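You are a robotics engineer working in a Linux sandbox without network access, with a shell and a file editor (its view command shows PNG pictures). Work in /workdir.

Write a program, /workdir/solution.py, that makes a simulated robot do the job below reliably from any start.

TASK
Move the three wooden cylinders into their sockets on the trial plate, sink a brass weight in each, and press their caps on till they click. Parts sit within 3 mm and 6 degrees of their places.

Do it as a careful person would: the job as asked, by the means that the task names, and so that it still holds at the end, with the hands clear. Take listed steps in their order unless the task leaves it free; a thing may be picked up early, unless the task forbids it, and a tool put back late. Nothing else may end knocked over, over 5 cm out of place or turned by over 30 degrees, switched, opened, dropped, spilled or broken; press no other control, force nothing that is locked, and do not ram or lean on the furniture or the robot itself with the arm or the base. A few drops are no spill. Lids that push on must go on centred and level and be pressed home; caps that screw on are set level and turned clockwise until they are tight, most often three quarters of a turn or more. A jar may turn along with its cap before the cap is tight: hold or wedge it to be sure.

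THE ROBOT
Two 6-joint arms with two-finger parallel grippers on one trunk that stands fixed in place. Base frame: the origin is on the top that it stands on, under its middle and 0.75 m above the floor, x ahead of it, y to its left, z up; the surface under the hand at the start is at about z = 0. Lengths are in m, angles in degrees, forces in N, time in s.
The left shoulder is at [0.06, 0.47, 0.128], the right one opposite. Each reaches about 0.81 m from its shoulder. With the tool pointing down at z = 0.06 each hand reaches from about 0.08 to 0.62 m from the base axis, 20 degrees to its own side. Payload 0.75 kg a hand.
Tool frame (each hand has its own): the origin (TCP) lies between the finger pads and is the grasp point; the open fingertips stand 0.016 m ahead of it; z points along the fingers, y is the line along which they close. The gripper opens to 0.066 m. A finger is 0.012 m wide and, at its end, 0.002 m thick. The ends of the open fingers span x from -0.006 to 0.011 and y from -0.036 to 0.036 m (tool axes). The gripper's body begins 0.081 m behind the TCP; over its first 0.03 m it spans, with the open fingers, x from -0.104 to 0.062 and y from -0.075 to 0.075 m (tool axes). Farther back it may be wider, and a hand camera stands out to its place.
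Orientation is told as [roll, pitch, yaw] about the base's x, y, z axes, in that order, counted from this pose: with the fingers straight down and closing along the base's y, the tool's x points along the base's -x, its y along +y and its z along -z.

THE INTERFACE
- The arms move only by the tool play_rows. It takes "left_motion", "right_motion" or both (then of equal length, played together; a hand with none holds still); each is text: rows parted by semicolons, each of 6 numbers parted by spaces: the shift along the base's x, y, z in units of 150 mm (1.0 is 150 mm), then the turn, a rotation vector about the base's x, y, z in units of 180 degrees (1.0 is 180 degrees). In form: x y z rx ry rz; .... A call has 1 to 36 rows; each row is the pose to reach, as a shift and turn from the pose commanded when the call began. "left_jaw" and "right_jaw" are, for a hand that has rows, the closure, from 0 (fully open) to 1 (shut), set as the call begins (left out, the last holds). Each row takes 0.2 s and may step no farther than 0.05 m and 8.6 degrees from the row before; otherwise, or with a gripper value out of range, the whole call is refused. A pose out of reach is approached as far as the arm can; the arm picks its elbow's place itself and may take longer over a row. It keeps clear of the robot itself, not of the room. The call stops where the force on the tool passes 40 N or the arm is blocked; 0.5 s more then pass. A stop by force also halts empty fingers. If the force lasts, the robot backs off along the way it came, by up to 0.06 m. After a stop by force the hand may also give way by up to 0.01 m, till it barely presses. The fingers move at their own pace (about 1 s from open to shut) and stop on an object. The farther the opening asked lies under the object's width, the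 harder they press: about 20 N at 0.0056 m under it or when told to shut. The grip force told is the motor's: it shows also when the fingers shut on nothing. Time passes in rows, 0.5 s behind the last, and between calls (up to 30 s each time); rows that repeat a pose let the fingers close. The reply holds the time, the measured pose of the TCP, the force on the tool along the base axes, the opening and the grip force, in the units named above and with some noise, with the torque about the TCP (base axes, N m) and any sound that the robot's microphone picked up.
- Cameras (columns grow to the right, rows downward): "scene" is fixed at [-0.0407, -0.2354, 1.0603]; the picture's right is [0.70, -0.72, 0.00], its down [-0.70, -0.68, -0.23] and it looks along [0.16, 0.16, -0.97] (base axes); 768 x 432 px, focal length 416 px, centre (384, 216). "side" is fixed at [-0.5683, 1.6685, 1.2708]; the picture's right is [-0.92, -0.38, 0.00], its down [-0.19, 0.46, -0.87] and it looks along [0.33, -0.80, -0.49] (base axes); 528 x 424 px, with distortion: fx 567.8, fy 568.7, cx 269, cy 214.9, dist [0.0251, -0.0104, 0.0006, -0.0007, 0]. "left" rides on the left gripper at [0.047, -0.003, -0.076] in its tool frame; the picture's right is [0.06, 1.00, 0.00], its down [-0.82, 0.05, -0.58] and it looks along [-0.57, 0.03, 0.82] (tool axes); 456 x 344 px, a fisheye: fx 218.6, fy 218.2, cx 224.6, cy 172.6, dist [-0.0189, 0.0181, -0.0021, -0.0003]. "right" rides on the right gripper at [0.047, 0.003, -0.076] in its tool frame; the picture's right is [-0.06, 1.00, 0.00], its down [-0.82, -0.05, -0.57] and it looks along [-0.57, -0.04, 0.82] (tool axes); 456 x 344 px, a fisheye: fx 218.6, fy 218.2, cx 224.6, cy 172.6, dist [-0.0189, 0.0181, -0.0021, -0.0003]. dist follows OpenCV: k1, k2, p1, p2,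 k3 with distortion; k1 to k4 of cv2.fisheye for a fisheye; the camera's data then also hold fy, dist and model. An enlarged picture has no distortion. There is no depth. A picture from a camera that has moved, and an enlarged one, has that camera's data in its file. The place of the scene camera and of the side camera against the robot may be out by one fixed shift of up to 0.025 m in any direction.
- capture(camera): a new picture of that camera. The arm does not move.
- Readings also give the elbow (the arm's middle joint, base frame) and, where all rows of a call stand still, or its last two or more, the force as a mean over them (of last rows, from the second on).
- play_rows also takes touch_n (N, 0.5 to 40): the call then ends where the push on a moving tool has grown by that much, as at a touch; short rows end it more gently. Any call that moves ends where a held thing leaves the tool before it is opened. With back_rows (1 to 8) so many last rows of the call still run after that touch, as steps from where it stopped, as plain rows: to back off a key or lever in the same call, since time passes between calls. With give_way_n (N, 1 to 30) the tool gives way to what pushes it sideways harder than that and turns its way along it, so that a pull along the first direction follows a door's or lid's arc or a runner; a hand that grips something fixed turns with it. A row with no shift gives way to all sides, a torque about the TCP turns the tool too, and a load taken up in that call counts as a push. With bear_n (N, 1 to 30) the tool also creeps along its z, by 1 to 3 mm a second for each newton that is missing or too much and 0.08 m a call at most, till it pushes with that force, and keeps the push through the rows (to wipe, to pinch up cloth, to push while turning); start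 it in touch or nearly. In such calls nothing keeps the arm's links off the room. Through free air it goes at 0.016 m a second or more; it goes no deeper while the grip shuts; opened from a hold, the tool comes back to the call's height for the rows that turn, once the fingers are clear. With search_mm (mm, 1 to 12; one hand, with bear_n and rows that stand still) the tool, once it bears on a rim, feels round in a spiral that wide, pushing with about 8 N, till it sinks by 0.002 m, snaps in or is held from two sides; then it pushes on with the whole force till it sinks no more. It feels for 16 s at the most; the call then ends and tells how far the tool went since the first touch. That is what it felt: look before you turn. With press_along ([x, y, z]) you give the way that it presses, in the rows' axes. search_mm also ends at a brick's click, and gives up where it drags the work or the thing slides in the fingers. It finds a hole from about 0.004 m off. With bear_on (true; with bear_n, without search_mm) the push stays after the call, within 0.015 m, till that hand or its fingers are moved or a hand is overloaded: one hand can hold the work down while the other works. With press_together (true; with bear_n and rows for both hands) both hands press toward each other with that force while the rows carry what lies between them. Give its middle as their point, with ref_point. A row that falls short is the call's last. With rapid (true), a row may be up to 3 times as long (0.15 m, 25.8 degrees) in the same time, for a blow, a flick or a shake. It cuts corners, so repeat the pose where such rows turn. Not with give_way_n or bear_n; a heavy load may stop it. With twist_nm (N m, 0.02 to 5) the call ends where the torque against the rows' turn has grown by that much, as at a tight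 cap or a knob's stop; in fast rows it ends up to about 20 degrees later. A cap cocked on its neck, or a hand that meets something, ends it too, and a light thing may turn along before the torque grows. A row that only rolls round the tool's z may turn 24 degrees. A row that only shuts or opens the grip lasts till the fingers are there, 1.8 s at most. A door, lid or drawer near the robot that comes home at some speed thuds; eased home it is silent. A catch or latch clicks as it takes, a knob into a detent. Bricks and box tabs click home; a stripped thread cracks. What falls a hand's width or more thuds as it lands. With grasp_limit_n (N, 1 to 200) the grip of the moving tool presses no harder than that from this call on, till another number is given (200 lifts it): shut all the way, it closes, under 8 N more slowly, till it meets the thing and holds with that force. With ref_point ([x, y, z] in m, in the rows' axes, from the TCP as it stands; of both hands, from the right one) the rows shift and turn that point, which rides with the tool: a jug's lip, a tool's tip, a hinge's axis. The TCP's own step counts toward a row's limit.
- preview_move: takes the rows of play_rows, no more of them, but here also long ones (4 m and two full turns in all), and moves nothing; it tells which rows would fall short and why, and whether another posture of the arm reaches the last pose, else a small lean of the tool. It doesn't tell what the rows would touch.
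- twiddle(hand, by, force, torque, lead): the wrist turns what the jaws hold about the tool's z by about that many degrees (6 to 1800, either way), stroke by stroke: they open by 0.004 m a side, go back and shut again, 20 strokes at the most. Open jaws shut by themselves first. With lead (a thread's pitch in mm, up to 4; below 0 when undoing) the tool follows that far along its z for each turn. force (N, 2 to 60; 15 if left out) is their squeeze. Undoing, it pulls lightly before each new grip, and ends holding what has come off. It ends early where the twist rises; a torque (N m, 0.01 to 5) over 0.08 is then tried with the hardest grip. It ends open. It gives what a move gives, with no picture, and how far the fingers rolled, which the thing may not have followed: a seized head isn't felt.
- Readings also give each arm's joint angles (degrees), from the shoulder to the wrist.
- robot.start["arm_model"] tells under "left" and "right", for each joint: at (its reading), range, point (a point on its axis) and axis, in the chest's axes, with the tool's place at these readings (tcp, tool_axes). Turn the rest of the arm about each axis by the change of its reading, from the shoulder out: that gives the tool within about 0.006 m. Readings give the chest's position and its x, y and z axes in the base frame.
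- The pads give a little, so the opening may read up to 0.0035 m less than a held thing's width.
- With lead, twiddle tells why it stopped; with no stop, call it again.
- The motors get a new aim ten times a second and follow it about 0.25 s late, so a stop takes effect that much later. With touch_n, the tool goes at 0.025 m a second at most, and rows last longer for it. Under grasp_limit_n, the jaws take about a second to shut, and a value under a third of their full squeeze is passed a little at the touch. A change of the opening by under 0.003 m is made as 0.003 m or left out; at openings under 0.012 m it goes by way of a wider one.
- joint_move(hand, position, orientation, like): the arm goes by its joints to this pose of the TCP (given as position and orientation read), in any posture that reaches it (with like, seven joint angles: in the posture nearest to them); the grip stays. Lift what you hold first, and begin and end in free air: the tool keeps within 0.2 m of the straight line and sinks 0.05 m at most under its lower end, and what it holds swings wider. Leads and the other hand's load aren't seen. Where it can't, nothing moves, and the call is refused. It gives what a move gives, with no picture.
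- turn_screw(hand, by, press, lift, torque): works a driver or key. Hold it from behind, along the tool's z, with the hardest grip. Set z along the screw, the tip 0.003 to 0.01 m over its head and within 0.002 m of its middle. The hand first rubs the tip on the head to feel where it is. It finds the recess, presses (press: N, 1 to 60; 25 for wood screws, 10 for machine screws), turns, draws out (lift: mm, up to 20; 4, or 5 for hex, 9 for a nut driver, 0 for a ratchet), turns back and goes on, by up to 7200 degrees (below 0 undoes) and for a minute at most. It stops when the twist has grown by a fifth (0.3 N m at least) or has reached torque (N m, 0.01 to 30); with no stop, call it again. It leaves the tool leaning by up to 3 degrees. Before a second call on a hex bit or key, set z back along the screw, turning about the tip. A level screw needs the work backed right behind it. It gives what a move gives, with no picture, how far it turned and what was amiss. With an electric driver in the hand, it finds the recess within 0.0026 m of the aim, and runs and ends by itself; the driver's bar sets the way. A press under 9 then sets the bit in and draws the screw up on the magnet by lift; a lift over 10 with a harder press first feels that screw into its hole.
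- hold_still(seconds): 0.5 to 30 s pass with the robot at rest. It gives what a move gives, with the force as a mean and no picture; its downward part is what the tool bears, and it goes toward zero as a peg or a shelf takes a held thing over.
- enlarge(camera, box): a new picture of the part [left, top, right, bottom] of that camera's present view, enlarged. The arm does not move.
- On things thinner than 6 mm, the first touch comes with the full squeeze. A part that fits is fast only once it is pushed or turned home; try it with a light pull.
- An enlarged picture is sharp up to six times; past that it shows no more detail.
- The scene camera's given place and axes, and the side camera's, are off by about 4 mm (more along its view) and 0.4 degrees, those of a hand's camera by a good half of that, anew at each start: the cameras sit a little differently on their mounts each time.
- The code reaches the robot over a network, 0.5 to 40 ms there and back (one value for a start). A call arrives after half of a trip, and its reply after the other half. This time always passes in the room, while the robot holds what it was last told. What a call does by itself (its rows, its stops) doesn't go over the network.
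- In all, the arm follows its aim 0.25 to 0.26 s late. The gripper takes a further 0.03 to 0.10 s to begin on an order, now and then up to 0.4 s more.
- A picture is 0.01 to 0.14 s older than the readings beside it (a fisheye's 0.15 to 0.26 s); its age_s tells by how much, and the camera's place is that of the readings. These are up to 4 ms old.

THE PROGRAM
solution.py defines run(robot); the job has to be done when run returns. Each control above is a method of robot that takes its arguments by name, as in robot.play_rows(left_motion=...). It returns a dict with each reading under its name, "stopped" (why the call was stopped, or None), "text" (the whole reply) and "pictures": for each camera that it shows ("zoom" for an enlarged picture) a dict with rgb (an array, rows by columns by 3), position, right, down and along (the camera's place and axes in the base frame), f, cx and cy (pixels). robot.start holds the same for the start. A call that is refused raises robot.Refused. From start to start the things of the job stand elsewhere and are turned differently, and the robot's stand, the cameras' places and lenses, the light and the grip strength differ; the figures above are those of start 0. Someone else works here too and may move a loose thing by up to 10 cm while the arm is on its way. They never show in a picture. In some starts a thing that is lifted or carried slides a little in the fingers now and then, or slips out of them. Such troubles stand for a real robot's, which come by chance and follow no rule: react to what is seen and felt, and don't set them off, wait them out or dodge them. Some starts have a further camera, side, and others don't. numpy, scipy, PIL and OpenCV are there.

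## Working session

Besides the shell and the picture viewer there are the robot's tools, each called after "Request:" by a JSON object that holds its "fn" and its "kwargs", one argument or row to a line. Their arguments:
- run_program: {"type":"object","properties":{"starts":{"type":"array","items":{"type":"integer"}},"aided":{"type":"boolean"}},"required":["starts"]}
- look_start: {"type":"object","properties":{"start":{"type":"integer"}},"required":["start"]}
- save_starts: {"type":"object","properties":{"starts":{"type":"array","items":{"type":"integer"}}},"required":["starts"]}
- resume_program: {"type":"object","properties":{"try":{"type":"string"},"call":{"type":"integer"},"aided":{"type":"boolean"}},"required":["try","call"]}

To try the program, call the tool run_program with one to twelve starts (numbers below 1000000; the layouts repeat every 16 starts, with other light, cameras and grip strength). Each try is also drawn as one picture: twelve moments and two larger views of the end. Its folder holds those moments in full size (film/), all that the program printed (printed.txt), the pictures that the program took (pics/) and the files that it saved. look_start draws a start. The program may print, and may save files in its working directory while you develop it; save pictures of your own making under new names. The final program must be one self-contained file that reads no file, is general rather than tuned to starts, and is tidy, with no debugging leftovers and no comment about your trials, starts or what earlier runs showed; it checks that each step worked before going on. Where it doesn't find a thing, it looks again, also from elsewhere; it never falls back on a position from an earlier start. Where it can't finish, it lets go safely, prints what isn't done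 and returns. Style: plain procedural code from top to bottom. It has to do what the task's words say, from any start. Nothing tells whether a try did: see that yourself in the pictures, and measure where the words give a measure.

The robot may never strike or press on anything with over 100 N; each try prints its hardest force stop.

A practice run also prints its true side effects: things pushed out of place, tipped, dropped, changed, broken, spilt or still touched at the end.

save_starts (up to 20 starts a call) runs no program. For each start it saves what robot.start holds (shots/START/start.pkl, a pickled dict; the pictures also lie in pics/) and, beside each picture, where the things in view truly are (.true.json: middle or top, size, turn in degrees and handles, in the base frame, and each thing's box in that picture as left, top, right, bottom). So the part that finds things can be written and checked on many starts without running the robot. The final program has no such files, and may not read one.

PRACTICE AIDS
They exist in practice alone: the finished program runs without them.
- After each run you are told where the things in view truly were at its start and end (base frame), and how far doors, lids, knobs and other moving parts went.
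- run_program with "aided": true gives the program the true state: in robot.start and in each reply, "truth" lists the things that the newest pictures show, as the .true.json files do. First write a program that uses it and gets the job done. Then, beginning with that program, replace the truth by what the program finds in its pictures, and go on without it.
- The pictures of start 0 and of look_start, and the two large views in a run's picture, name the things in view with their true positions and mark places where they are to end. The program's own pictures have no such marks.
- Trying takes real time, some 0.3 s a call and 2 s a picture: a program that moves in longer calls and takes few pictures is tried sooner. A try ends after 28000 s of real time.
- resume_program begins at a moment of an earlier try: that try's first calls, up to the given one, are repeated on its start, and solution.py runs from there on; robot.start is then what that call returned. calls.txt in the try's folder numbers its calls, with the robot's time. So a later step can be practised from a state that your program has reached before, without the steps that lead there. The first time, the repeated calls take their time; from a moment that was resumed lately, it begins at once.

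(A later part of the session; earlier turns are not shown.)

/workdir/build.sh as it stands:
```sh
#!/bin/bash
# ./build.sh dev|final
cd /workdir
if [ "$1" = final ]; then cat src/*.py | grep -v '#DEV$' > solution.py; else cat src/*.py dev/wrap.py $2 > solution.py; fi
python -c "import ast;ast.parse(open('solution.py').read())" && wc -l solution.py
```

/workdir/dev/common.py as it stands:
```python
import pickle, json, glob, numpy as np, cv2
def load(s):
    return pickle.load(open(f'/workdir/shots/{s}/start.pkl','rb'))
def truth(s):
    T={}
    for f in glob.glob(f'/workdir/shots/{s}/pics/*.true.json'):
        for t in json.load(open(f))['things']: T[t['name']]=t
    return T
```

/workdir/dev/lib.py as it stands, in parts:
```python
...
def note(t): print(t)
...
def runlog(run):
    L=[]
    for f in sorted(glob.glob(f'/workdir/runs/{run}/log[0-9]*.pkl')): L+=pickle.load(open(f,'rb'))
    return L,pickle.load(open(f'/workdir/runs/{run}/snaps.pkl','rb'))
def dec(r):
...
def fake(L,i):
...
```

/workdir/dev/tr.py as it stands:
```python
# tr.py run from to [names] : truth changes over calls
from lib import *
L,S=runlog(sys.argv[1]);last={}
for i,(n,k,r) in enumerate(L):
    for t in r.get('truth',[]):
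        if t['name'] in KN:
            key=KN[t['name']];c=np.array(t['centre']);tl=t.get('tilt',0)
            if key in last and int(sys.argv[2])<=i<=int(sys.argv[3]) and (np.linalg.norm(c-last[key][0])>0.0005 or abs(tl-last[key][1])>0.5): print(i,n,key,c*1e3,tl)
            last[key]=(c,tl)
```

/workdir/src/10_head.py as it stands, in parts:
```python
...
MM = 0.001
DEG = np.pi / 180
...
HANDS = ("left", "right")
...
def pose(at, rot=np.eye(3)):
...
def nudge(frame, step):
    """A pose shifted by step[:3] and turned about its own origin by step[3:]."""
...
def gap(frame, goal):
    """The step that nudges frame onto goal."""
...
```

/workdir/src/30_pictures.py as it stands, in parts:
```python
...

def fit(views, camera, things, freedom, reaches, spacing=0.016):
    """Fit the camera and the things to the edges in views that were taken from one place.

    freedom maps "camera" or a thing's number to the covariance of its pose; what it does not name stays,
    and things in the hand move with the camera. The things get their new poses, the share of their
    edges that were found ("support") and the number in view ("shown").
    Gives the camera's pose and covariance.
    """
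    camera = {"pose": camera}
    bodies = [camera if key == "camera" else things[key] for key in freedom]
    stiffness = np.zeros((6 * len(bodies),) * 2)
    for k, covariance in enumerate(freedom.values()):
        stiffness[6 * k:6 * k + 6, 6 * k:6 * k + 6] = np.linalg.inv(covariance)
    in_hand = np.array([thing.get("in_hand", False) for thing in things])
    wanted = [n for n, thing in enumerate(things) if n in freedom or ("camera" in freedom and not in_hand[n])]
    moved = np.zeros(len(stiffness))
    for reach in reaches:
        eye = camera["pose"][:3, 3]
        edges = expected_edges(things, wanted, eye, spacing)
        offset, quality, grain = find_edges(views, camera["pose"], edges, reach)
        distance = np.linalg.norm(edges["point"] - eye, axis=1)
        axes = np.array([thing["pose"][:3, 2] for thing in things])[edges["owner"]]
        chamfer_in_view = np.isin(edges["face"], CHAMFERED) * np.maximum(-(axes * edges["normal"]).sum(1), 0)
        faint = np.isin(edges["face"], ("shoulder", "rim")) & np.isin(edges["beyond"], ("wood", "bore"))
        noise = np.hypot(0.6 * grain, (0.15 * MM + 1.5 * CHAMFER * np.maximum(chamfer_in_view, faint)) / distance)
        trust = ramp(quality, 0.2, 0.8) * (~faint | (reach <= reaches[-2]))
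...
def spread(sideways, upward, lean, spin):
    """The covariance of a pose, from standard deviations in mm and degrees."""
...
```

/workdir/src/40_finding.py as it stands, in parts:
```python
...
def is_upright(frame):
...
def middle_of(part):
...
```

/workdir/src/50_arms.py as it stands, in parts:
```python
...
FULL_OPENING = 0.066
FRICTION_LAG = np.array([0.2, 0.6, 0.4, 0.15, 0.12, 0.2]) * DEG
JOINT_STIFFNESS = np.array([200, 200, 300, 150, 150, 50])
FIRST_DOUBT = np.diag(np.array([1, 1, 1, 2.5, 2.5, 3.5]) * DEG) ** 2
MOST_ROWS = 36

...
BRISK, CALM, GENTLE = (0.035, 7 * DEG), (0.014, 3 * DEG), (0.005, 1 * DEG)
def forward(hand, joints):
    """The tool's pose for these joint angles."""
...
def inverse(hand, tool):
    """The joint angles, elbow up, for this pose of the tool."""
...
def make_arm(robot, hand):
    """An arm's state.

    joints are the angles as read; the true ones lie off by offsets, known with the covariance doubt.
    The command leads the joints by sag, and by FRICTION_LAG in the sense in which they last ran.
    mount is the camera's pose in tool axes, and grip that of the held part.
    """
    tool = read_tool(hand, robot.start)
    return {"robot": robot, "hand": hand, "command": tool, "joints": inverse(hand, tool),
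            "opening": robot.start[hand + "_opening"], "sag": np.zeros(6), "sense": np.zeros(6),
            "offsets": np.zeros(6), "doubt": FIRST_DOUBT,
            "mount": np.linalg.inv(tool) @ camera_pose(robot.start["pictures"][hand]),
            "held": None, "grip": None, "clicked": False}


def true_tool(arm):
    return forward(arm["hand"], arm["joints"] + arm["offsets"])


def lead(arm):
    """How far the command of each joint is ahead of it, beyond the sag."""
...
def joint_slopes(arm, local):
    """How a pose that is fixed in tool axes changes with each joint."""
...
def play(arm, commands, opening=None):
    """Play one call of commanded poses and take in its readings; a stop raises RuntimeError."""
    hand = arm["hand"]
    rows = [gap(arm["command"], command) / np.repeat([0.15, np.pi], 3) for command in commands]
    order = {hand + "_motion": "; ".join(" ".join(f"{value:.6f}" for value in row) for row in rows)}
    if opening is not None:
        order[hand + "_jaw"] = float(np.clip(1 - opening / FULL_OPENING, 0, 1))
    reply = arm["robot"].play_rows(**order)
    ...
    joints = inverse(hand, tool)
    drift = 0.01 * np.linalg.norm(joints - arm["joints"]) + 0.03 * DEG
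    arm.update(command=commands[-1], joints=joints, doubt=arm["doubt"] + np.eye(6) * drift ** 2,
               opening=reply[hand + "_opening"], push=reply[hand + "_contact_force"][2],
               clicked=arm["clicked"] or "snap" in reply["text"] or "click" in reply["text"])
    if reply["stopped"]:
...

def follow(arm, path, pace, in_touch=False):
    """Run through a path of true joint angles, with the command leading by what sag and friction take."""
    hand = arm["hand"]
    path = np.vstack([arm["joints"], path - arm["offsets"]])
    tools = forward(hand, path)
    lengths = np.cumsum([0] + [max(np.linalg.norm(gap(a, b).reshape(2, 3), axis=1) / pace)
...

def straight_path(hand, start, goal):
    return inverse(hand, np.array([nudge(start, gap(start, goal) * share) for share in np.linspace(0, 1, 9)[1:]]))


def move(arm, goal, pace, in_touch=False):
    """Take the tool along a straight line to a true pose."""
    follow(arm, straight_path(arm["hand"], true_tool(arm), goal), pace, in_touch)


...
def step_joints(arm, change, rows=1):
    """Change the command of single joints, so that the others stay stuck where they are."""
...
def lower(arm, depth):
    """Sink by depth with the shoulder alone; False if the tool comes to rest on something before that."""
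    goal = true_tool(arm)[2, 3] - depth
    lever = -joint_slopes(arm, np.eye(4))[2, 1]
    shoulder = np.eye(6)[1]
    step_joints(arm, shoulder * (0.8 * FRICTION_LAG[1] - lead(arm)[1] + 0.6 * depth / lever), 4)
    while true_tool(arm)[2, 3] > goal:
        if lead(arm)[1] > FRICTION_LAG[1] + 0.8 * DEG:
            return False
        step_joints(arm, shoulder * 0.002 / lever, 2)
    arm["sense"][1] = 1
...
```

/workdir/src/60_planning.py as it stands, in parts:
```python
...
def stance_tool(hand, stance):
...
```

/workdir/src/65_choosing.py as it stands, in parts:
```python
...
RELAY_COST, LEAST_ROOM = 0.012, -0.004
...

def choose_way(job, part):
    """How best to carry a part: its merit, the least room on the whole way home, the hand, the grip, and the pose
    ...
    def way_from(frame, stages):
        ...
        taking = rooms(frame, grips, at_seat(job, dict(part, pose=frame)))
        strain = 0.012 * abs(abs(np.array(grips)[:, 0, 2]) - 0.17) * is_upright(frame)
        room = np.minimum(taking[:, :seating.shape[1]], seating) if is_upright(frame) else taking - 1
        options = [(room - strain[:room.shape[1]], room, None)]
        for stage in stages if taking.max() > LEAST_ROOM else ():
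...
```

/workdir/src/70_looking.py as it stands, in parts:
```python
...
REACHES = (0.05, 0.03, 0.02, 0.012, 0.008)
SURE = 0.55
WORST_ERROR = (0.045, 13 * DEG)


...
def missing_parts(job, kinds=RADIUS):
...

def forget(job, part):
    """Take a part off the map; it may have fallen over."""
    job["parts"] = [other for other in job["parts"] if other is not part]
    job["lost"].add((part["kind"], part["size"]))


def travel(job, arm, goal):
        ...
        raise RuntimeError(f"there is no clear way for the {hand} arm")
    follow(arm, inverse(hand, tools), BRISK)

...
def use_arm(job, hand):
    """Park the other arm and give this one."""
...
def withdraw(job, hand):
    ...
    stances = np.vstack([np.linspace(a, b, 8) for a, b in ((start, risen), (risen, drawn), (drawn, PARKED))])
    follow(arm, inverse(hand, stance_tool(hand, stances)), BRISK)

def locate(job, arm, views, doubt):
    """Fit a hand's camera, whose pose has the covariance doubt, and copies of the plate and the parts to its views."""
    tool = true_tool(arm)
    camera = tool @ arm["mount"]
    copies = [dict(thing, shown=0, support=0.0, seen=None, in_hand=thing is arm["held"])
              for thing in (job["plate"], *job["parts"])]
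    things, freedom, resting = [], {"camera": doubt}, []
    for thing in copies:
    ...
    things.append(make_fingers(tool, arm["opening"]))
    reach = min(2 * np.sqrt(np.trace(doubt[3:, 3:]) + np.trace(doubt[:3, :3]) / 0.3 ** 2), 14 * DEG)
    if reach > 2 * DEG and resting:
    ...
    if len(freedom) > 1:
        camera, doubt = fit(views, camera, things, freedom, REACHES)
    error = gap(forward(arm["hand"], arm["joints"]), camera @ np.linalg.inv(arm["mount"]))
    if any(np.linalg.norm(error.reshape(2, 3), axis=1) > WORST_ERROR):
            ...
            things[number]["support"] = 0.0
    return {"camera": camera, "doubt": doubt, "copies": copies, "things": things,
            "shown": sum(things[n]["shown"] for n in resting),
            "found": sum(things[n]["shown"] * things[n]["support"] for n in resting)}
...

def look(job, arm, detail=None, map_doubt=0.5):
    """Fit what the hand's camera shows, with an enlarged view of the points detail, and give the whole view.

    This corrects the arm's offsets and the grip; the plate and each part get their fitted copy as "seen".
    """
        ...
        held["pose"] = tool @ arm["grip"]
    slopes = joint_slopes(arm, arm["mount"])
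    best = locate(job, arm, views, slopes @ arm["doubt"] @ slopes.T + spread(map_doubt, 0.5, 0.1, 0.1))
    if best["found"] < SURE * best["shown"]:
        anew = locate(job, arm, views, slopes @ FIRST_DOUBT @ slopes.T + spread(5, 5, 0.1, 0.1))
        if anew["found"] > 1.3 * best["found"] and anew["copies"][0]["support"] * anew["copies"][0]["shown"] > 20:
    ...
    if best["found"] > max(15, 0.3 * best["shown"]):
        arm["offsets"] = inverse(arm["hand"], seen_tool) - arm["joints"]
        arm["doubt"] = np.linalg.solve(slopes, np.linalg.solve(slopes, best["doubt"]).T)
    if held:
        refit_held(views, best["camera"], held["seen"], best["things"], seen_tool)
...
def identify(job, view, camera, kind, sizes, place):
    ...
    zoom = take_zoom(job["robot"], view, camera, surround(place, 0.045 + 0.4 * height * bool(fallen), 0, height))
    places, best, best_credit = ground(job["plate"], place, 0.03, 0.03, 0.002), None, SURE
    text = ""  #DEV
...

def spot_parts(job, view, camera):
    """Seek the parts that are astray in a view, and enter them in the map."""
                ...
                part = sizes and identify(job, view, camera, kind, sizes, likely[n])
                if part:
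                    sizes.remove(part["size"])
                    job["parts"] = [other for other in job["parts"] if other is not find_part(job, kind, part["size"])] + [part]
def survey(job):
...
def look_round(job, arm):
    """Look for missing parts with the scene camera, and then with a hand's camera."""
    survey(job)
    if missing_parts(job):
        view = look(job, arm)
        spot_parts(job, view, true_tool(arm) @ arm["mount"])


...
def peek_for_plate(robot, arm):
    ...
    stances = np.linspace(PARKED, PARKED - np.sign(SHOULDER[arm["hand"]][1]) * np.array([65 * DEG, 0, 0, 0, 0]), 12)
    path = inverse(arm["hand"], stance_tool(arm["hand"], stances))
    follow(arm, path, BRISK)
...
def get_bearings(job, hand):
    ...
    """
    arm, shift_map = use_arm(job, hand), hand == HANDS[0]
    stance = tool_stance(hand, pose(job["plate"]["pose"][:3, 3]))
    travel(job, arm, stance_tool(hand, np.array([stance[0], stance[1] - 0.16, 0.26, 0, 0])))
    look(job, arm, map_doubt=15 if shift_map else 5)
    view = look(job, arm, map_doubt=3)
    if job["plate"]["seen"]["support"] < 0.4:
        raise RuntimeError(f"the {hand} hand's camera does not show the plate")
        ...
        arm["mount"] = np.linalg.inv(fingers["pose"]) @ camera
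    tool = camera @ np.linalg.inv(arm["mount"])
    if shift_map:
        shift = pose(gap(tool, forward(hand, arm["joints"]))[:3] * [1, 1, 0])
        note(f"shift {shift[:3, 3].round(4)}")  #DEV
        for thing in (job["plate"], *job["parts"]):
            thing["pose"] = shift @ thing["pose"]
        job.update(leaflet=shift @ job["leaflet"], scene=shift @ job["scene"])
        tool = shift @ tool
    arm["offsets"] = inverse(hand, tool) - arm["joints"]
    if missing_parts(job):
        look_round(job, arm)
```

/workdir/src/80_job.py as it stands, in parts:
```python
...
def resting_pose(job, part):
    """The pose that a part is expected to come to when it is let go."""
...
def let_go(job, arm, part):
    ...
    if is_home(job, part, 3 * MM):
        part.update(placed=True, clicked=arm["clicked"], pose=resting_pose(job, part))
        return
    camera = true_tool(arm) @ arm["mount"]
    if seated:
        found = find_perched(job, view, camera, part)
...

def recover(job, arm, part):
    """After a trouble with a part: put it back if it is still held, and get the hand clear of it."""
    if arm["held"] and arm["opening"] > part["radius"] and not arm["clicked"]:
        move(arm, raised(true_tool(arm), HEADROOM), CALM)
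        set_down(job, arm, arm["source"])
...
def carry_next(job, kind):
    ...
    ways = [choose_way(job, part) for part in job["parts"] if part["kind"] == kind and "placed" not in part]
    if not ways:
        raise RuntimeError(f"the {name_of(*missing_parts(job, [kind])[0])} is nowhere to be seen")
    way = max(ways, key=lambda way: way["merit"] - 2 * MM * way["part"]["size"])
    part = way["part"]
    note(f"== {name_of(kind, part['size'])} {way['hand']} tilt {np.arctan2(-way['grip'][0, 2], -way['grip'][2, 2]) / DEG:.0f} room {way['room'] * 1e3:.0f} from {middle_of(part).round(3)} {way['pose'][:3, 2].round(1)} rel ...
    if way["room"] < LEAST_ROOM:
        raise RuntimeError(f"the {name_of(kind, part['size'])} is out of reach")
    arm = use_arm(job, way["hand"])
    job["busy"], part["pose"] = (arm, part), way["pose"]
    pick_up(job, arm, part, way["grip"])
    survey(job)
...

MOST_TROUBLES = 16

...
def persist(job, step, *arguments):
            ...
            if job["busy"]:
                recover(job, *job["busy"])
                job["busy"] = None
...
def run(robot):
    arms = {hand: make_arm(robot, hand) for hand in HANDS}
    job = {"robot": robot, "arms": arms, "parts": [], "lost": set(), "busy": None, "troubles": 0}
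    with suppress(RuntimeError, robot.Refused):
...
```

```bash
cd /workdir; cp -r src /tmp/src_015; python - <<'E'
import re
def sub(f,a,b,n=1):
    s=open(f).read(); assert s.count(a)>=1,(f,a); assert n==0 or s.count(a)==n,(f,a,s.count(a)); open(f,'w').write(s.replace(a,b))
A='src/50_arms.py'
sub(A,'''FRICTION_LAG = np.array([0.2, 0.6, 0.4, 0.15, 0.12, 0.2]) * DEG''','''FRICTION_LAG, STIFFEST_LAG = np.array([0.22, 0.7, 0.45, 0.15, 0.12, 0.2]) * DEG, 2.5 * DEG''')
sub(A,'''FIRST_DOUBT = np.diag(np.array([1, 1, 1, 2.5, 2.5, 3.5]) * DEG) ** 2
''','''FIRST_DOUBT = np.diag([*np.radians([1.2, 0.7, 0.7, 3, 2, 3.5]), 12 * MM, 12 * MM]) ** 2
DOUBT_PER_RADIAN = np.diag([*np.radians([0.15, 0.15, 0.15, 0.3, 0.3, 0.3]), 0.5 * MM, 0.5 * MM]) ** 2
''')
sub(A,'''    joints are the angles as read; the true ones lie off by offsets, known with the covariance doubt.
''','''    joints are the angles as read; the true ones lie off by offsets, and the whole arm stands off in the map
    by shift. doubt is the covariance of both.
''')
sub(A,'''"offsets": np.zeros(6), "doubt": FIRST_DOUBT,''','''"offsets": np.zeros(6), "shift": np.zeros(3), "doubt": FIRST_DOUBT,''')
sub(A,'''    return forward(arm["hand"], arm["joints"] + arm["offsets"])

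''','''    return pose(arm["shift"]) @ forward(arm["hand"], arm["joints"] + arm["offsets"])


def joints_for(arm, tools):
    """The joint angles, as they would read, for true poses of the tool."""
    return inverse(arm["hand"], pose(-arm["shift"]) @ tools) - arm["offsets"]

''')
sub(A,'''    drift = 0.01 * np.linalg.norm(joints - arm["joints"]) + 0.03 * DEG
    arm.update(command=commands[-1], joints=joints, doubt=arm["doubt"] + np.eye(6) * drift ** 2,
''','''    drift = DOUBT_PER_RADIAN * (np.linalg.norm(joints - arm["joints"]) + 0.3) ** 2
    arm.update(command=commands[-1], joints=joints, doubt=arm["doubt"] + drift,
''')
sub(A,'''def follow(arm, path, pace, in_touch=False):
    """Run through a path of true joint angles, with the command leading by what sag and friction take."""
    hand = arm["hand"]
    path = np.vstack([arm["joints"], path - arm["offsets"]])
''','''def follow(arm, poses, pace, in_touch=False):
    """Take the tool through true poses, with the command leading by what sag and friction take."""
    hand = arm["hand"]
    path = np.vstack([arm["joints"], joints_for(arm, poses)])
''')
sub(A,'''def straight_path(hand, start, goal):
    return inverse(hand, np.array([nudge(start, gap(start, goal) * share) for share in np.linspace(0, 1, 9)[1:]]))


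''','')
sub(A,'''    follow(arm, straight_path(arm["hand"], true_tool(arm), goal), pace, in_touch)
''','''    start = true_tool(arm)
    line = [nudge(start, gap(start, goal) * share) for share in np.linspace(0, 1, 9)[1:]]
    follow(arm, np.array(line), pace, in_touch)
''')
sub(A,'''    goal = true_tool(arm)[2, 3] - depth
    lever = -joint_slopes(arm, np.eye(4))[2, 1]
    shoulder = np.eye(6)[1]
    step_joints(arm, shoulder * (0.8 * FRICTION_LAG[1] - lead(arm)[1] + 0.6 * depth / lever), 4)
    while true_tool(arm)[2, 3] > goal:
        if lead(arm)[1] > FRICTION_LAG[1] + 0.8 * DEG:
            return False
''','''    goal, start, most_lead = true_tool(arm)[2, 3] - depth, arm["joints"][1], STIFFEST_LAG
    lever = -joint_slopes(arm, np.eye(4))[2, 1]
    shoulder = np.eye(6)[1]
    step_joints(arm, shoulder * (0.8 * FRICTION_LAG[1] - lead(arm)[1] + 0.005 / lever), 4)
    while true_tool(arm)[2, 3] > goal:
        if arm["joints"][1] > start + 0.002 / lever:
            most_lead = min(most_lead, lead(arm)[1] + 0.9 * DEG)
        if lead(arm)[1] > most_lead:
            return False
''')
K='src/70_looking.py'
sub(K,'''    follow(arm, inverse(hand, tools), BRISK)''','''    follow(arm, tools, BRISK)''')
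sub(K,'''    follow(arm, inverse(hand, stance_tool(hand, stances)), BRISK)''','''    follow(arm, stance_tool(hand, stances), BRISK)''')
sub(K,'''    path = inverse(arm["hand"], stance_tool(arm["hand"], stances))''','''    path = stance_tool(arm["hand"], stances)''')
sub(K,'WORST_ERROR = (0.045, 13 * DEG)','WORST_ERROR = (0.05, 15 * DEG)')
sub(K,'''    """Fit a hand's camera, whose pose has the covariance doubt, and copies of the plate and the parts to its views."""
    tool = true_tool(arm)
    camera = tool @ arm["mount"]
''','''    """Fit a hand's camera and copies of the plate and the parts to its views, with this doubt about the arm."""
    tool, slopes = true_tool(arm), np.c_[joint_slopes(arm, arm["mount"]), np.eye(6, 2)]
    camera = expected = tool @ arm["mount"]
    before = after = slopes @ doubt @ slopes.T + spread(0.5, 0.5, 0.1, 0.1)
''')
sub(K,'''[], {"camera": doubt}, []''','''[], {"camera": before}, []''')
sub(K,'''np.trace(doubt[3:, 3:]) + np.trace(doubt[:3, :3]) / 0.3 ** 2)''','''np.trace(before[3:, 3:]) + np.trace(before[:3, :3]) / 0.2 ** 2)''')
sub(K,'''        camera, doubt = fit(views, camera, things, freedom, REACHES)
''','''        camera, after = fit(views, camera, things, freedom, REACHES, head_start=gap(expected, camera))
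''')
sub(K,'''    return {"camera": camera, "doubt": doubt, "copies": copies, "things": things,
''','''    gain = doubt @ slopes.T @ np.linalg.inv(before)
    return {"camera": camera, "copies": copies, "things": things,
            "shift": np.r_[gain[6:] @ gap(expected, camera), 0], "doubt": doubt - gain @ (before - after) @ gain.T,
''')
sub(K,'def look(job, arm, detail=None, map_doubt=0.5):','def look(job, arm, detail=None):')
sub(K,'''    slopes = joint_slopes(arm, arm["mount"])
    best = locate(job, arm, views, slopes @ arm["doubt"] @ slopes.T + spread(map_doubt, 0.5, 0.1, 0.1))
''','''    best = locate(job, arm, views, arm["doubt"])
''')
sub(K,'slopes @ FIRST_DOUBT @ slopes.T + spread(5, 5, 0.1, 0.1))','FIRST_DOUBT)')
sub(K,'''        arm["offsets"] = inverse(arm["hand"], seen_tool) - arm["joints"]
        arm["doubt"] = np.linalg.solve(slopes, np.linalg.solve(slopes, best["doubt"]).T)
''','''        arm.update(shift=arm["shift"] + best["shift"], doubt=best["doubt"])
        arm["offsets"] = arm["offsets"] + joints_for(arm, seen_tool) - arm["joints"]
''')
sub(K,"This corrects the arm's offsets and the grip;","This corrects the arm's pose and the grip;")
sub(K,'''    arm, shift_map = use_arm(job, hand), hand == HANDS[0]
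''','''    arm = use_arm(job, hand)
''')
sub(K,'''    look(job, arm, map_doubt=15 if shift_map else 5)
    view = look(job, arm, map_doubt=3)
''','''    for _ in range(2):
        arm["doubt"] = FIRST_DOUBT
        view = look(job, arm)
''')
sub(K,'''    tool = camera @ np.linalg.inv(arm["mount"])
    if shift_map:
        shift = pose(gap(tool, forward(hand, arm["joints"]))[:3] * [1, 1, 0])
        note(f"shift {shift[:3, 3].round(4)}")  #DEV
        for thing in (job["plate"], *job["parts"]):
            thing["pose"] = shift @ thing["pose"]
        job.update(leaflet=shift @ job["leaflet"], scene=shift @ job["scene"])
        tool = shift @ tool
    arm["offsets"] = inverse(hand, tool) - arm["joints"]
''','''    arm["offsets"] = arm["offsets"] + joints_for(arm, camera @ np.linalg.inv(arm["mount"])) - arm["joints"]
    if hand == HANDS[0]:
        shift = gap(true_tool(arm), forward(hand, arm["joints"]))[:3] * [1, 1, 0]
        note(f"shift {shift.round(4)}")  #DEV
        for thing in (job["plate"], *job["parts"]):
            thing["pose"] = pose(shift) @ thing["pose"]
        job.update(leaflet=pose(shift) @ job["leaflet"], scene=pose(shift) @ job["scene"])
        arm["shift"] = arm["shift"] + shift
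''')
P='src/30_pictures.py'
sub(P,'def fit(views, camera, things, freedom, reaches, spacing=0.016):','def fit(views, camera, things, freedom, reaches, spacing=0.016, head_start=0):')
sub(P,'''    Gives the camera's pose and covariance.''','''    head_start is how far the camera has been moved from its expected pose already.
    Gives the camera's pose and covariance.''')
sub(P,'''    moved = np.zeros(len(stiffness))
''','''    moved = np.zeros(len(stiffness))
    moved[:6] = head_start
''')
E
grep -n "straight_path\|follow(" src/*.py dev/x_*.py | cut -c1-140
cat > dev/t34.py <<'E'
# sequential replay of the arm filter: prediction errors after long moves
from lib import *
import lib
lib.note=lambda t:None
def nl(job,arm,views,camera,things,reach,tool):
    global G; G=(gap(tool,true_tool(arm)),things)
lib.note_look=nl
lib.time=types.SimpleNamespace(sleep=lambda t:None)
for run in sys.argv[1:]:
    L,S=runlog(run);st={};E=[];pend=None;lastq={}
    looks=[s for s in S if s[0] in('look','play')]
    for n,s in enumerate(looks):
        if s[0]=='play':
            h,q=s[2],s[4]
            if h in st: st[h]['doubt']=st[h]['doubt']+DOUBT_PER_RADIAN*(np.linalg.norm(q-st[h]['q'])+0.3)**2; st[h]['q']=q
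            continue
        job,a,k=s[2];arm=a[0];h=arm['hand'];job['robot']=fake(L,s[1])
        if k.get('map_doubt')==15 or (h=='left' and k.get('map_doubt')==3):
            # before the map shift: use later map
            later=[x for x in looks[n:] if x[0]=='look' and x[2][1][0]['hand']=='right'][0][2][0]
            job['plate']=later['plate'];job['parts']=later['parts']
        if 'map_doubt' in k: arm['mount']=[x for x in looks if x[0]=='look' and x[2][1][0]['hand']==h][-1][2][1][0]['mount']
        old=forward(h,arm['joints']+arm['offsets'])
        st.setdefault(h,dict(doubt=FIRST_DOUBT,offsets=np.zeros(6),shift=np.zeros(3),q=arm['joints']))
        if 'map_doubt' in k: st[h]['doubt']=FIRST_DOUBT
        arm.update({x:st[h][x] for x in('doubt','offsets','shift')})
        look(job,*a)
        st[h].update({x:arm[x] for x in('doubt','offsets','shift')})
        far=h in lastq and np.linalg.norm(arm['joints']-lastq[h])>0.5; lastq[h]=arm['joints']
        if far:
            g,o=G[0],gap(old,true_tool(arm))
            E.append([np.linalg.norm(g[:3])/MM,np.linalg.norm(g[3:])/DEG,np.linalg.norm(o[:3])/MM,np.linalg.norm(o[3:])/DEG])
            if E[-1][0]>6 or E[-1][1]>2: print('  ',s[1],h,np.round(E[-1],1)," ".join(f"{t['kind'][0]}{t.get('size','')}:{t['support']:.2f}/{t['shown']}" for t in G[1] if t.get('shown',0)>0))
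        if s[1]>600: break
    E=np.array(E);print(run,len(E),'new/old mean',E.mean(0).round(1),'max',E.max(0).round(1),{h:(st[h]['shift']*1e3).round()[:2] for h in st})
E
cd dev; (OMP_NUM_THREADS=1 python t34.py 015_start15 015_start0 015_start2 015_start3 > ../tmp/a.txt &  OMP_NUM_THREADS=1 python t34.py 015_start4 015_start6 015_start7 015_start8 > ../tmp/b.txt; wait); cat ../tmp/a.txt ../tmp/b.txt
```

```text
src/50_arms.py:115:def follow(arm, poses, pace, in_touch=False):
src/50_arms.py:144:    follow(arm, np.array(line), pace, in_touch)
src/70_looking.py:41:    follow(arm, tools, BRISK)
src/70_looking.py:63:    follow(arm, stance_tool(hand, stances), BRISK)
src/70_looking.py:231:    follow(arm, path, BRISK)
src/70_looking.py:233:    follow(arm, path[::-1], BRISK)
015_start15 30 new/old mean [ 2.1  0.4 10.   0.9] max [ 4.4  0.8 27.9  2.4] {'left': array([-3., -3.]), 'right': array([-15.,  -5.])}
015_start0 22 new/old mean [2.  0.4 4.1 0.5] max [ 5.9  0.9 11.   1.8] {'left': array([-4.,  4.]), 'right': array([-8.,  4.])}
015_start2 18 new/old mean [2.3 0.4 6.1 0.6] max [ 5.8  1.2 14.3  1.6] {'left': array([1., 8.]), 'right': array([9., 2.])}
   109 right [6.8 0.3 3.8 0.5] p:0.62/243 t1:0.98/139 w2:0.94/34 w0:1.00/11
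015_start3 18 new/old mean [2.7 0.4 4.6 0.5] max [ 6.8  1.  12.2  1.3] {'left': array([5., 7.]), 'right': array([-5., -3.])}
   447 right [7.  2.1 7.9 3.9] p:0.85/169 t0:0.78/9 t1:0.84/32 t2:0.94/64 w2:0.89/38 c2:0.79/100 c1:1.00/13
015_start4 18 new/old mean [2.3 0.6 3.5 0.8] max [7.  2.1 7.9 3.9] {'left': array([2., 4.]), 'right': array([1., 1.])}
   427 right [6.8 1.9 4.7 5.2] p:0.82/141 t2:0.98/57 t1:0.86/29 w1:0.93/14 w2:0.71/14 c0:1.00/36 c2:0.88/113
   476 left [ 7.4  2.  11.5  9.5] p:0.89/53 t2:0.92/24 t1:0.92/73 w1:0.92/59 c1:0.90/96 c2:0.97/35
015_start6 18 new/old mean [2.6 0.7 4.6 1.4] max [ 7.4  2.  11.5  9.5] {'left': array([6., 2.]), 'right': array([ 1., -9.])}
015_start7 21 new/old mean [2.7 0.5 6.8 0.5] max [ 4.6  1.4 19.3  2. ] {'left': array([ 6., -4.]), 'right': array([ -2., -12.])}
   490 right [ 8.7  2.3 15.4  4.3] p:0.76/119 t0:0.86/7 t1:0.78/32 w2:0.78/32 w1:0.00/5 c2:0.98/104 c1:1.00/24 t2:0.97/77
   537 right [6.2 1.3 7.4 3.1] p:0.90/83 t0:1.00/17 c1:1.00/27 c0:0.76/90
015_start8 26 new/old mean [2.5 0.7 3.6 1. ] max [ 8.7  2.3 15.4  4.3] {'left': array([-3., -1.]), 'right': array([-2., -1.])}
```

```bash
cd /workdir; cat > dev/ed.py <<'E'
def sub(f,a,b,n=1):
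    import glob
    f=glob.glob('/workdir/src/'+f+'*')[0]
    s=open(f).read(); assert s.count(a)>=1,(f,a); assert n==0 or s.count(a)==n,(f,a,s.count(a)); open(f,'w').write(s.replace(a,b))
E
cd dev; python - <<'E'
from ed import sub
K='70'
sub(K,'''def forget(job, part):
    """Take a part off the map; it may have fallen over."""
    job["parts"] = [other for other in job["parts"] if other is not part]
    job["lost"].add((part["kind"], part["size"]))
''','''def forget(job, part):
    """Take a part off the map. It may have fallen over, and the scene camera may have been wrong about it."""
    job["parts"] = [other for other in job["parts"] if other is not part]
    job["lost"].add((part["kind"], part["size"]))
    job["disproved"].append(part)
''')
sub(K,'''0.03, 0.03, 0.002), None, SURE''','''0.03, 0.03, 0.002), None, LEAST_CREDIT[kind]''')
sub(K,'''SURE = 0.55
''','''SURE = 0.55
LEAST_CREDIT = {"tube": 0.55, "weight": 0.55, "cap": 0.68}
''')
sub(K,'''def spot_parts(job, view, camera):''','''def is_disproved(job, part):
    return any(other["kind"] == part["kind"] and np.linalg.norm(middle_of(other) - middle_of(part)) < 0.01
               for other in job["disproved"])


def spot_parts(job, view, camera):''')
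sub(K,'''                if part:
''','''                if part and not (view["name"] == "scene" and is_disproved(job, part)):
''')
sub(K,'''    """Look for missing parts with the scene camera, and then with a hand's camera."""
    survey(job)
    if missing_parts(job):
        view = look(job, arm)
        spot_parts(job, view, true_tool(arm) @ arm["mount"])
''','''    """Look for missing parts with a hand's camera, and then with the scene camera."""
    view = look(job, arm)
    spot_parts(job, view, true_tool(arm) @ arm["mount"])
    if missing_parts(job):
        survey(job)
''')
J='80'
sub(J,'''    if not ways:
        raise''','''    if not ways:
        job["disproved"].clear()
        raise''')
sub(J,'''    if way["room"] < LEAST_ROOM:
        raise''','''    if way["room"] < LEAST_ROOM:
        forget(job, part)
        raise''')
sub(J,'''    job["busy"], part["pose"] = (arm, part), way["pose"]
''','''    job["busy"], part["pose"] = way, way["pose"]
''')
sub(J,'''def recover(job, arm, part):
    """After a trouble with a part: put it back if it is still held, and get the hand clear of it."""
    if arm["held"] and arm["opening"] > part["radius"] and not arm["clicked"]:
''','''def recover(job, way):
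    """After a trouble on a way: put the part back if it is still held, and get the hand clear of it."""
    arm, part = job["arms"][way["hand"]], way["part"]
    slipped = arm["held"] and arm["opening"] < part["radius"]
    if not slipped:
        part["failed"] = [*part.get("failed", ()), (way["hand"], way["grip"])]
    if arm["held"] and not slipped and not arm["clicked"]:
''')
sub(J,'recover(job, *job["busy"])','recover(job, job["busy"])')
sub(J,'"lost": set(), "busy"','"lost": set(), "disproved": [], "busy"')
sub(J,'MOST_TROUBLES = 16','MOST_TROUBLES = 10')
sub(J,'''pose=resting_pose(job, part))
        return
''','''pose=resting_pose(job, part))
        job["troubles"] = 0
        return
''')
C='65'
sub(C,'''        strain = 0.012 * abs(abs(np.array(grips)[:, 0, 2]) - 0.17) * is_upright(frame)
''','''        strain = 0.012 * abs(abs(np.array(grips)[:, 0, 2]) - 0.17) * is_upright(frame) + distrust(part, grips)
''')
sub(C,'room - strain[:room.shape[1]]','room - strain[:, :room.shape[1]]')
sub(C,'''def choose_way(job, part):''','''def distrust(part, grips):
    """What counts against each hand with each of these grips for being like one that has failed on this part."""
    cost = np.zeros((len(HANDS), len(grips)))
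    for hand, grip in part.get("failed", ()):
        cost[HANDS.index(hand)] += 3 * MM * (1 + (np.array(grips)[:, :3, 2] @ grip[:3, 2] > np.cos(7 * DEG)))
    return cost


def choose_way(job, part):''')
E
cat x_topple.py; cat t28.py; grep -h "spot cap" ../runs/014*/notes.txt | grep "L:" | cut -c1-160 | head
```

```text
def topple(job, kind, size, how):
    part = find_part(job, kind, size)
    best = (-1,)
    base = rest_poses(kind, size, True)[0]
    for hand in HANDS:
        ob = obstacles_round(job, hand, part, False)
        grips = grips_for(part) if is_lying(part["pose"]) else grips_for(dict(part, pose=base))
        for grip in grips:
            a = best_hold(hand, part, part["pose"], grip, ob, False)[0]
            if a < 0.005: continue
            for spot, room, pen in free_spots(job, dict(part, pose=base))[:12]:
                frames = [pose(spot, about("z", k * np.pi / 6)) @ base for k in range(12)] if how == "L" else [end_for_end(dict(part, pose=pose(spot)))["pose"]]
                for f in frames:
                    m = min(a, best_hold(hand, part, f, grip, ob, False)[0], room - part["height"] / 2 - 0.01) - pen
                    if m > best[0]: best = (m, hand, grip, f)
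    note(f"== topple {kind}{size} {how} {best[0]:.3f}")
    if best[0] < 0: return
    arm = use_arm(job, best[1])
    job["busy"] = arm, part
    pick_up(job, arm, part, best[2])
    set_down(job, arm, best[3])
    job["busy"] = None
    look(job, arm, surround(middle_of(part), 0.04, -0.02, 0.02))
    park(job, arm)
    view = take_view(job["robot"], "scene")
    take_zoom(job["robot"], view, job["scene"], surround(middle_of(part), 0.05, -0.02, 0.02))
    note("shot")

def note_map(job):
    for a in (("cap", 0, "L"), ("cap", 0, "D"), ("cap", 2, "L"), ("weight", 2, "L"), ("tube", 1, "L")):
        if find_part(job, *a[:2]): persist(job, topple, *a)
    raise RuntimeError("enough")
MOST_TROUBLES = 4
# t28.py run idx... : rerun identify on logged zooms
from lib import *
import lib,re
L,S=runlog(sys.argv[1]);N={int(m[1]):m for m in (re.match(r'\[(\d+) .*\] spot (\w+) \[(.*?)\] (\w+)',l) for l in open(f'/workdir/runs/{sys.argv[1]}/notes.txt')) if m};ims=[]
for i in map(int,sys.argv[2:]):
    job,a,k=[s for s in S if s[0] in('spot_parts','identify') and s[1]<=i][-1][2];view,camera=a[:2];job['robot']=fake(L,i);kind=N[i][2]
    sizes=[s for s in range(3) if (kind,s) in job['lost'] or not find_part(job,kind,s)] or [0,1,2]
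    p=identify(job,view,camera,kind,sizes,np.array([*map(float,N[i][3].split()),0]))
    z=make_view(pic(L,i),view['grey']); ims.append(draw(z,camera,[p],1,0.003/np.linalg.norm(camera[:3,3]-middle_of(p)),.0015) if p else pic(L,i)['rgb'][:,:,::-1])
tile(ims,2,'/workdir/tmp/o.png',1200)
[54 62s] spot cap [ 0.523 -0.145] scene 0.95 0D:0.69,1.0,0.3 0L:0.95,1.0,0.8
[54 61s] spot cap [ 0.098 -0.087] scene 0.62 0L:0.62,1.0,0.9
[71 86s] spot cap [ 0.095 -0.087] scene 0.66 0L:0.66,1.0,0.9
[81 94s] spot cap [ 0.095 -0.087] scene 0.62 0L:0.62,1.0,0.9
[91 102s] spot cap [ 0.098 -0.09 ] scene 0.72 0L:0.72,1.0,0.9
[101 110s] spot cap [ 0.098 -0.09 ] scene 0.68 0L:0.68,1.0,0.9
```

```bash
cd /workdir/dev; grep -l "0L:0.66" ../runs/014*/notes.txt; python t28.py 014_start12 54 2>&1 | tail -3;  python t28.py 014_start5 54 71 81 91 101 2>&1 | tail -6; python t28.py 015_start3 498 500 | tail -3
```

```text
../runs/014_start5/notes.txt
    return pose(arm["shift"]) @ forward(arm["hand"], arm["joints"] + arm["offsets"])
                ~~~^^^^^^^^^
KeyError: 'shift'
    tool, foot = true_tool(arm), SHOULDER[hand] * [1, 1, 0]
                 ~~~~~~~~~^^^^^
  File "/workdir/src/50_arms.py", line 67, in true_tool
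    return pose(arm["shift"]) @ forward(arm["hand"], arm["joints"] + arm["offsets"])
                ~~~^^^^^^^^^
KeyError: 'shift'Traceback (most recent call last):
  File "/workdir/dev/t28.py", line 8, in <module>
    p=identify(job,view,camera,kind,sizes,np.array([*map(float,N[i][3].split()),0]))
  File "/workdir/src/70_looking.py", line 170, in identify
    others = all_but(job, kind, size)
  File "/workdir/src/70_looking.py", line 150, in all_but
    return [job["plate"], *make_blockers(job), *(part for part in job["parts"] if (part["kind"], part["size"]) != (kind, size))]
                           ~~~~~~~~~~~~~^^^^^
  File "/workdir/src/60_planning.py", line 71, in make_blockers
    tool, foot = true_tool(arm), SHOULDER[hand] * [1, 1, 0]
                 ~~~~~~~~~^^^^^
  File "/workdir/src/50_arms.py", line 67, in true_tool
    return pose(arm["shift"]) @ forward(arm["hand"], arm["joints"] + arm["offsets"])
                ~~~^^^^^^^^^
KeyError: 'shift'
```

View /workdir/tmp/o.png

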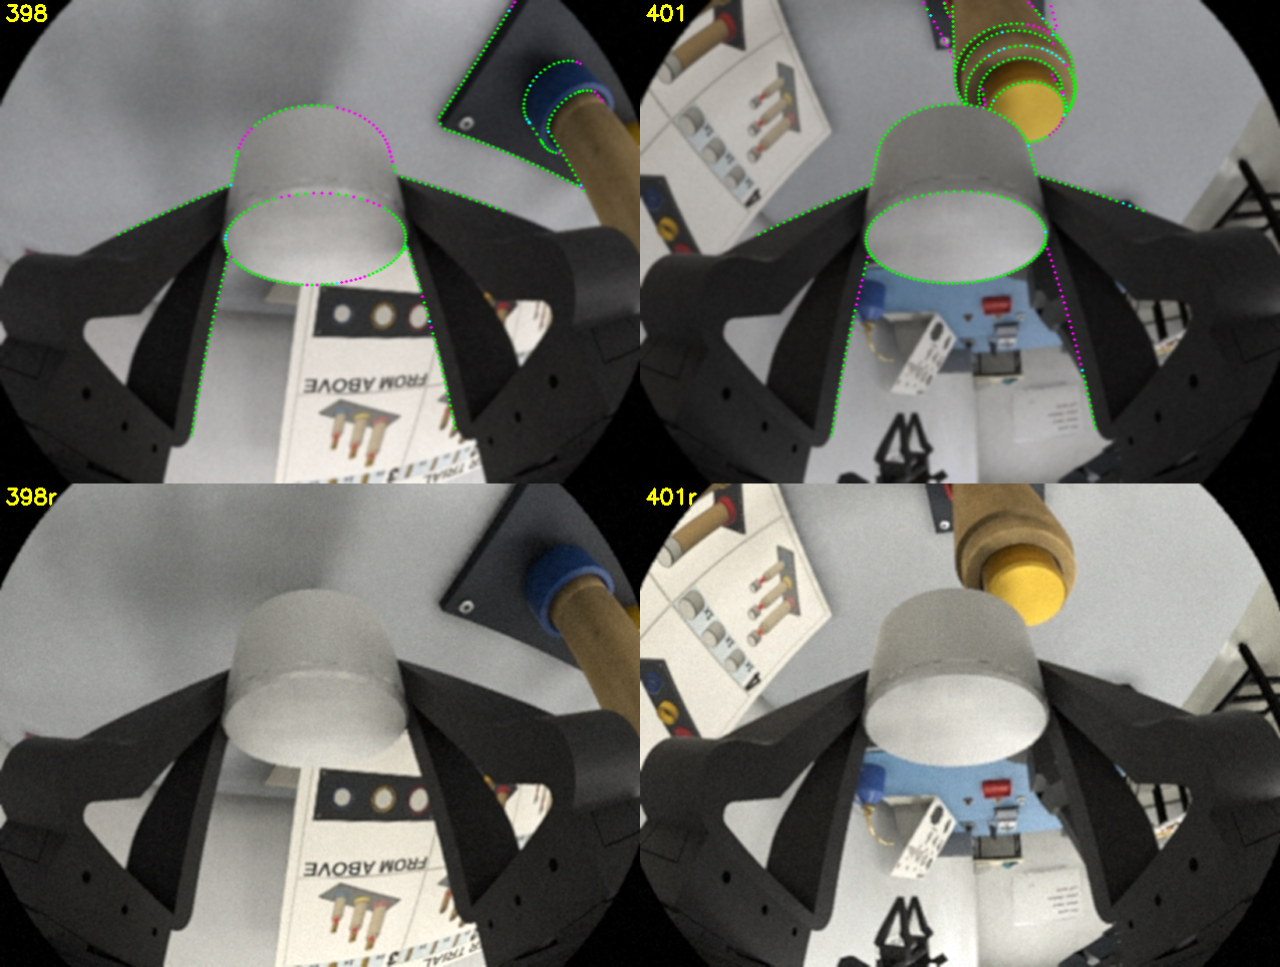

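```bash
cd /workdir/dev; python - <<'E'
s=open('lib.py').read()
s=s.replace("""    return L,pickle.load(open(f'/workdir/runs/{run}/snaps.pkl','rb'))""","""    S=pickle.load(open(f'/workdir/runs/{run}/snaps.pkl','rb'))
    for s in S:
        if s[0] not in('play','fitted'):
            s[2][0].setdefault('disproved',[])
            for a in s[2][0]['arms'].values(): a.setdefault('shift',np.zeros(3))
    return L,S""")
open('lib.py','w').write(s)
E
python t28.py 014_start12 54 2>&1 | tail -3; python t28.py 015_start3 498 500 | tail -3; cp ../tmp/o.png ../tmp/o2.png;  python t28.py 014_start5 54 71 81 91 2>&1 | tail -6; python tile.py ../tmp/o3.png 2 ../tmp/o.png ../tmp/o2.png
```

```text
spot cap [ 0.52 -0.14] scene 0.00 0L:0.51,0.0,0.0
spot cap [-0.06  0.55] scene 0.00 2L:0.76,0.4,0.8 2L:0.65,0.5,0.0
spot cap [0.39 0.03] scene 0.00 2L:0.65,1.0,1.0
spot cap [ 0.1  -0.09] scene 0.77 0L:0.77,1.0,1.0
spot cap [ 0.1  -0.09] scene 0.80 0L:0.80,1.0,1.0
spot cap [ 0.1  -0.09] scene 0.81 0L:0.81,1.0,1.0
spot cap [ 0.1  -0.09] scene 0.79 0L:0.79,1.0,1.0
```

View /workdir/tmp/o3.png

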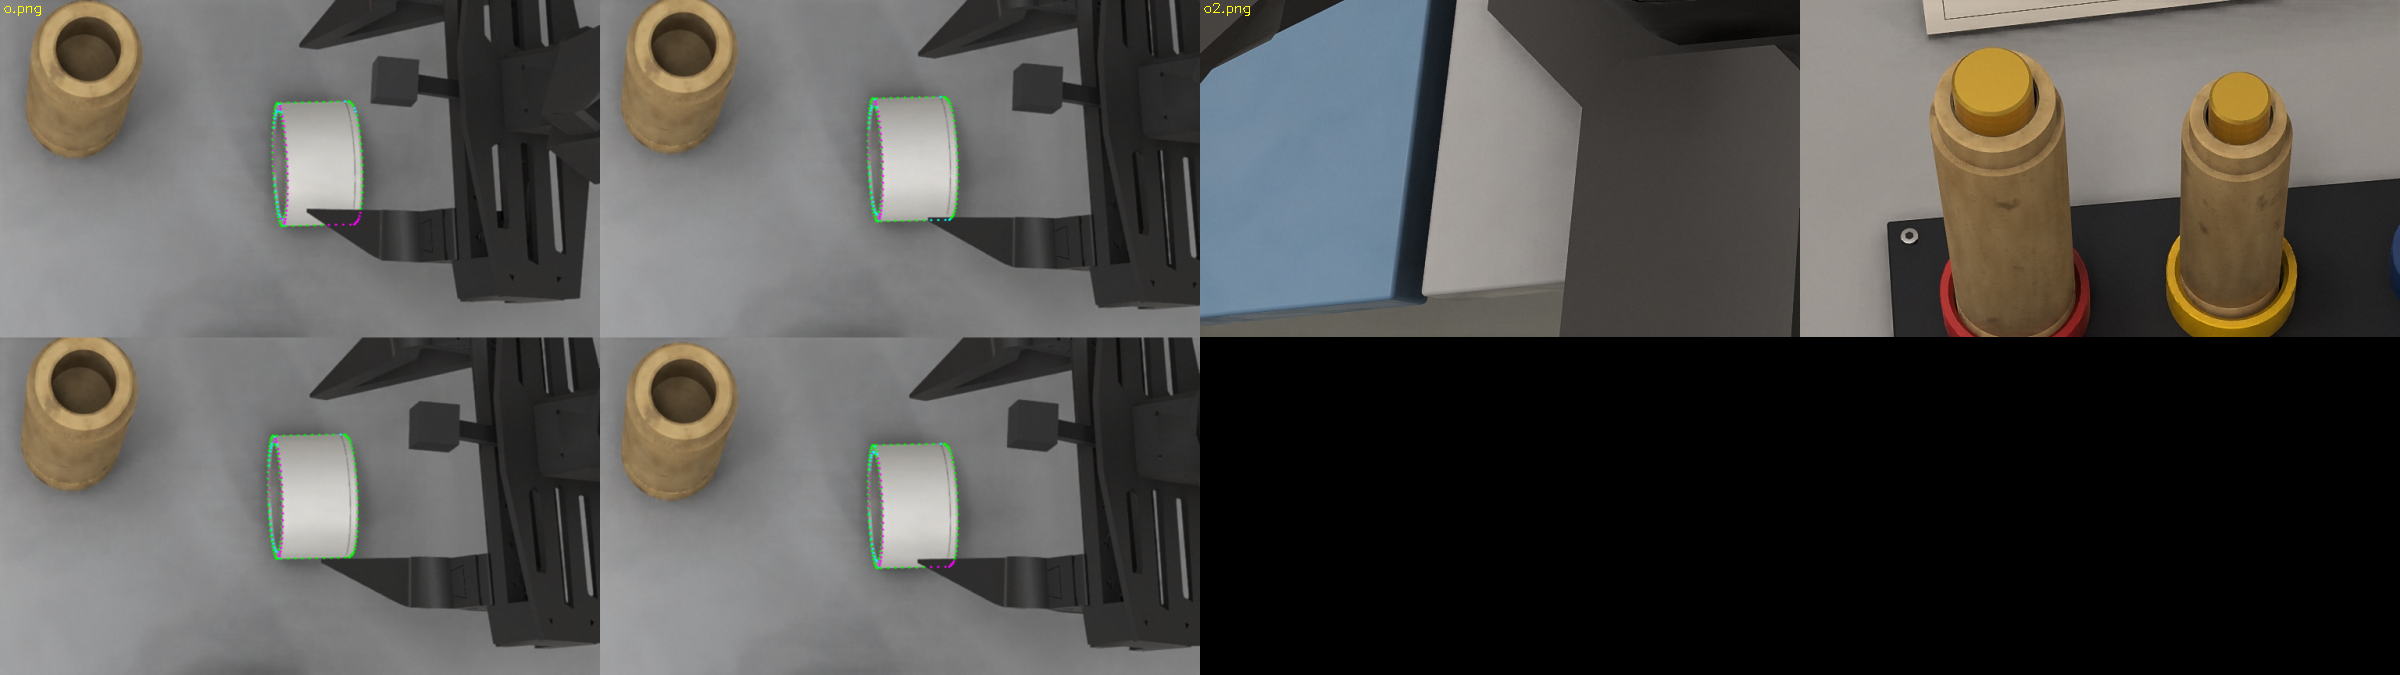

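```bash
cd /workdir; ./build.sh dev && python dev/flakes.py | grep -v "unused local"; cd dev; python tr.py 014_start12 40 70 | tail -8; python t28.py 014_start12 54; grep "plate" ../runs/014_start12/notes.txt
```

```text
1823 solution.py
unused set()
40 play_rows ('cap', 0) [  78. -101.   46.] 83
42 play_rows ('cap', 0) [  78. -101.   37.] 86
43 play_rows ('cap', 0) [  79. -100.   38.] 87
44 play_rows ('cap', 0) [  78. -102.   27.] 86
49 play_rows ('cap', 0) [  79. -103.   27.] 90
spot cap [ 0.52 -0.14] scene 0.00 0L:0.51,0.0,0.0
[4 7s] plate [ 0.332 -0.019 -0.   ] 0.89 leaflet [ 0.544 -0.036  0.   ]
```

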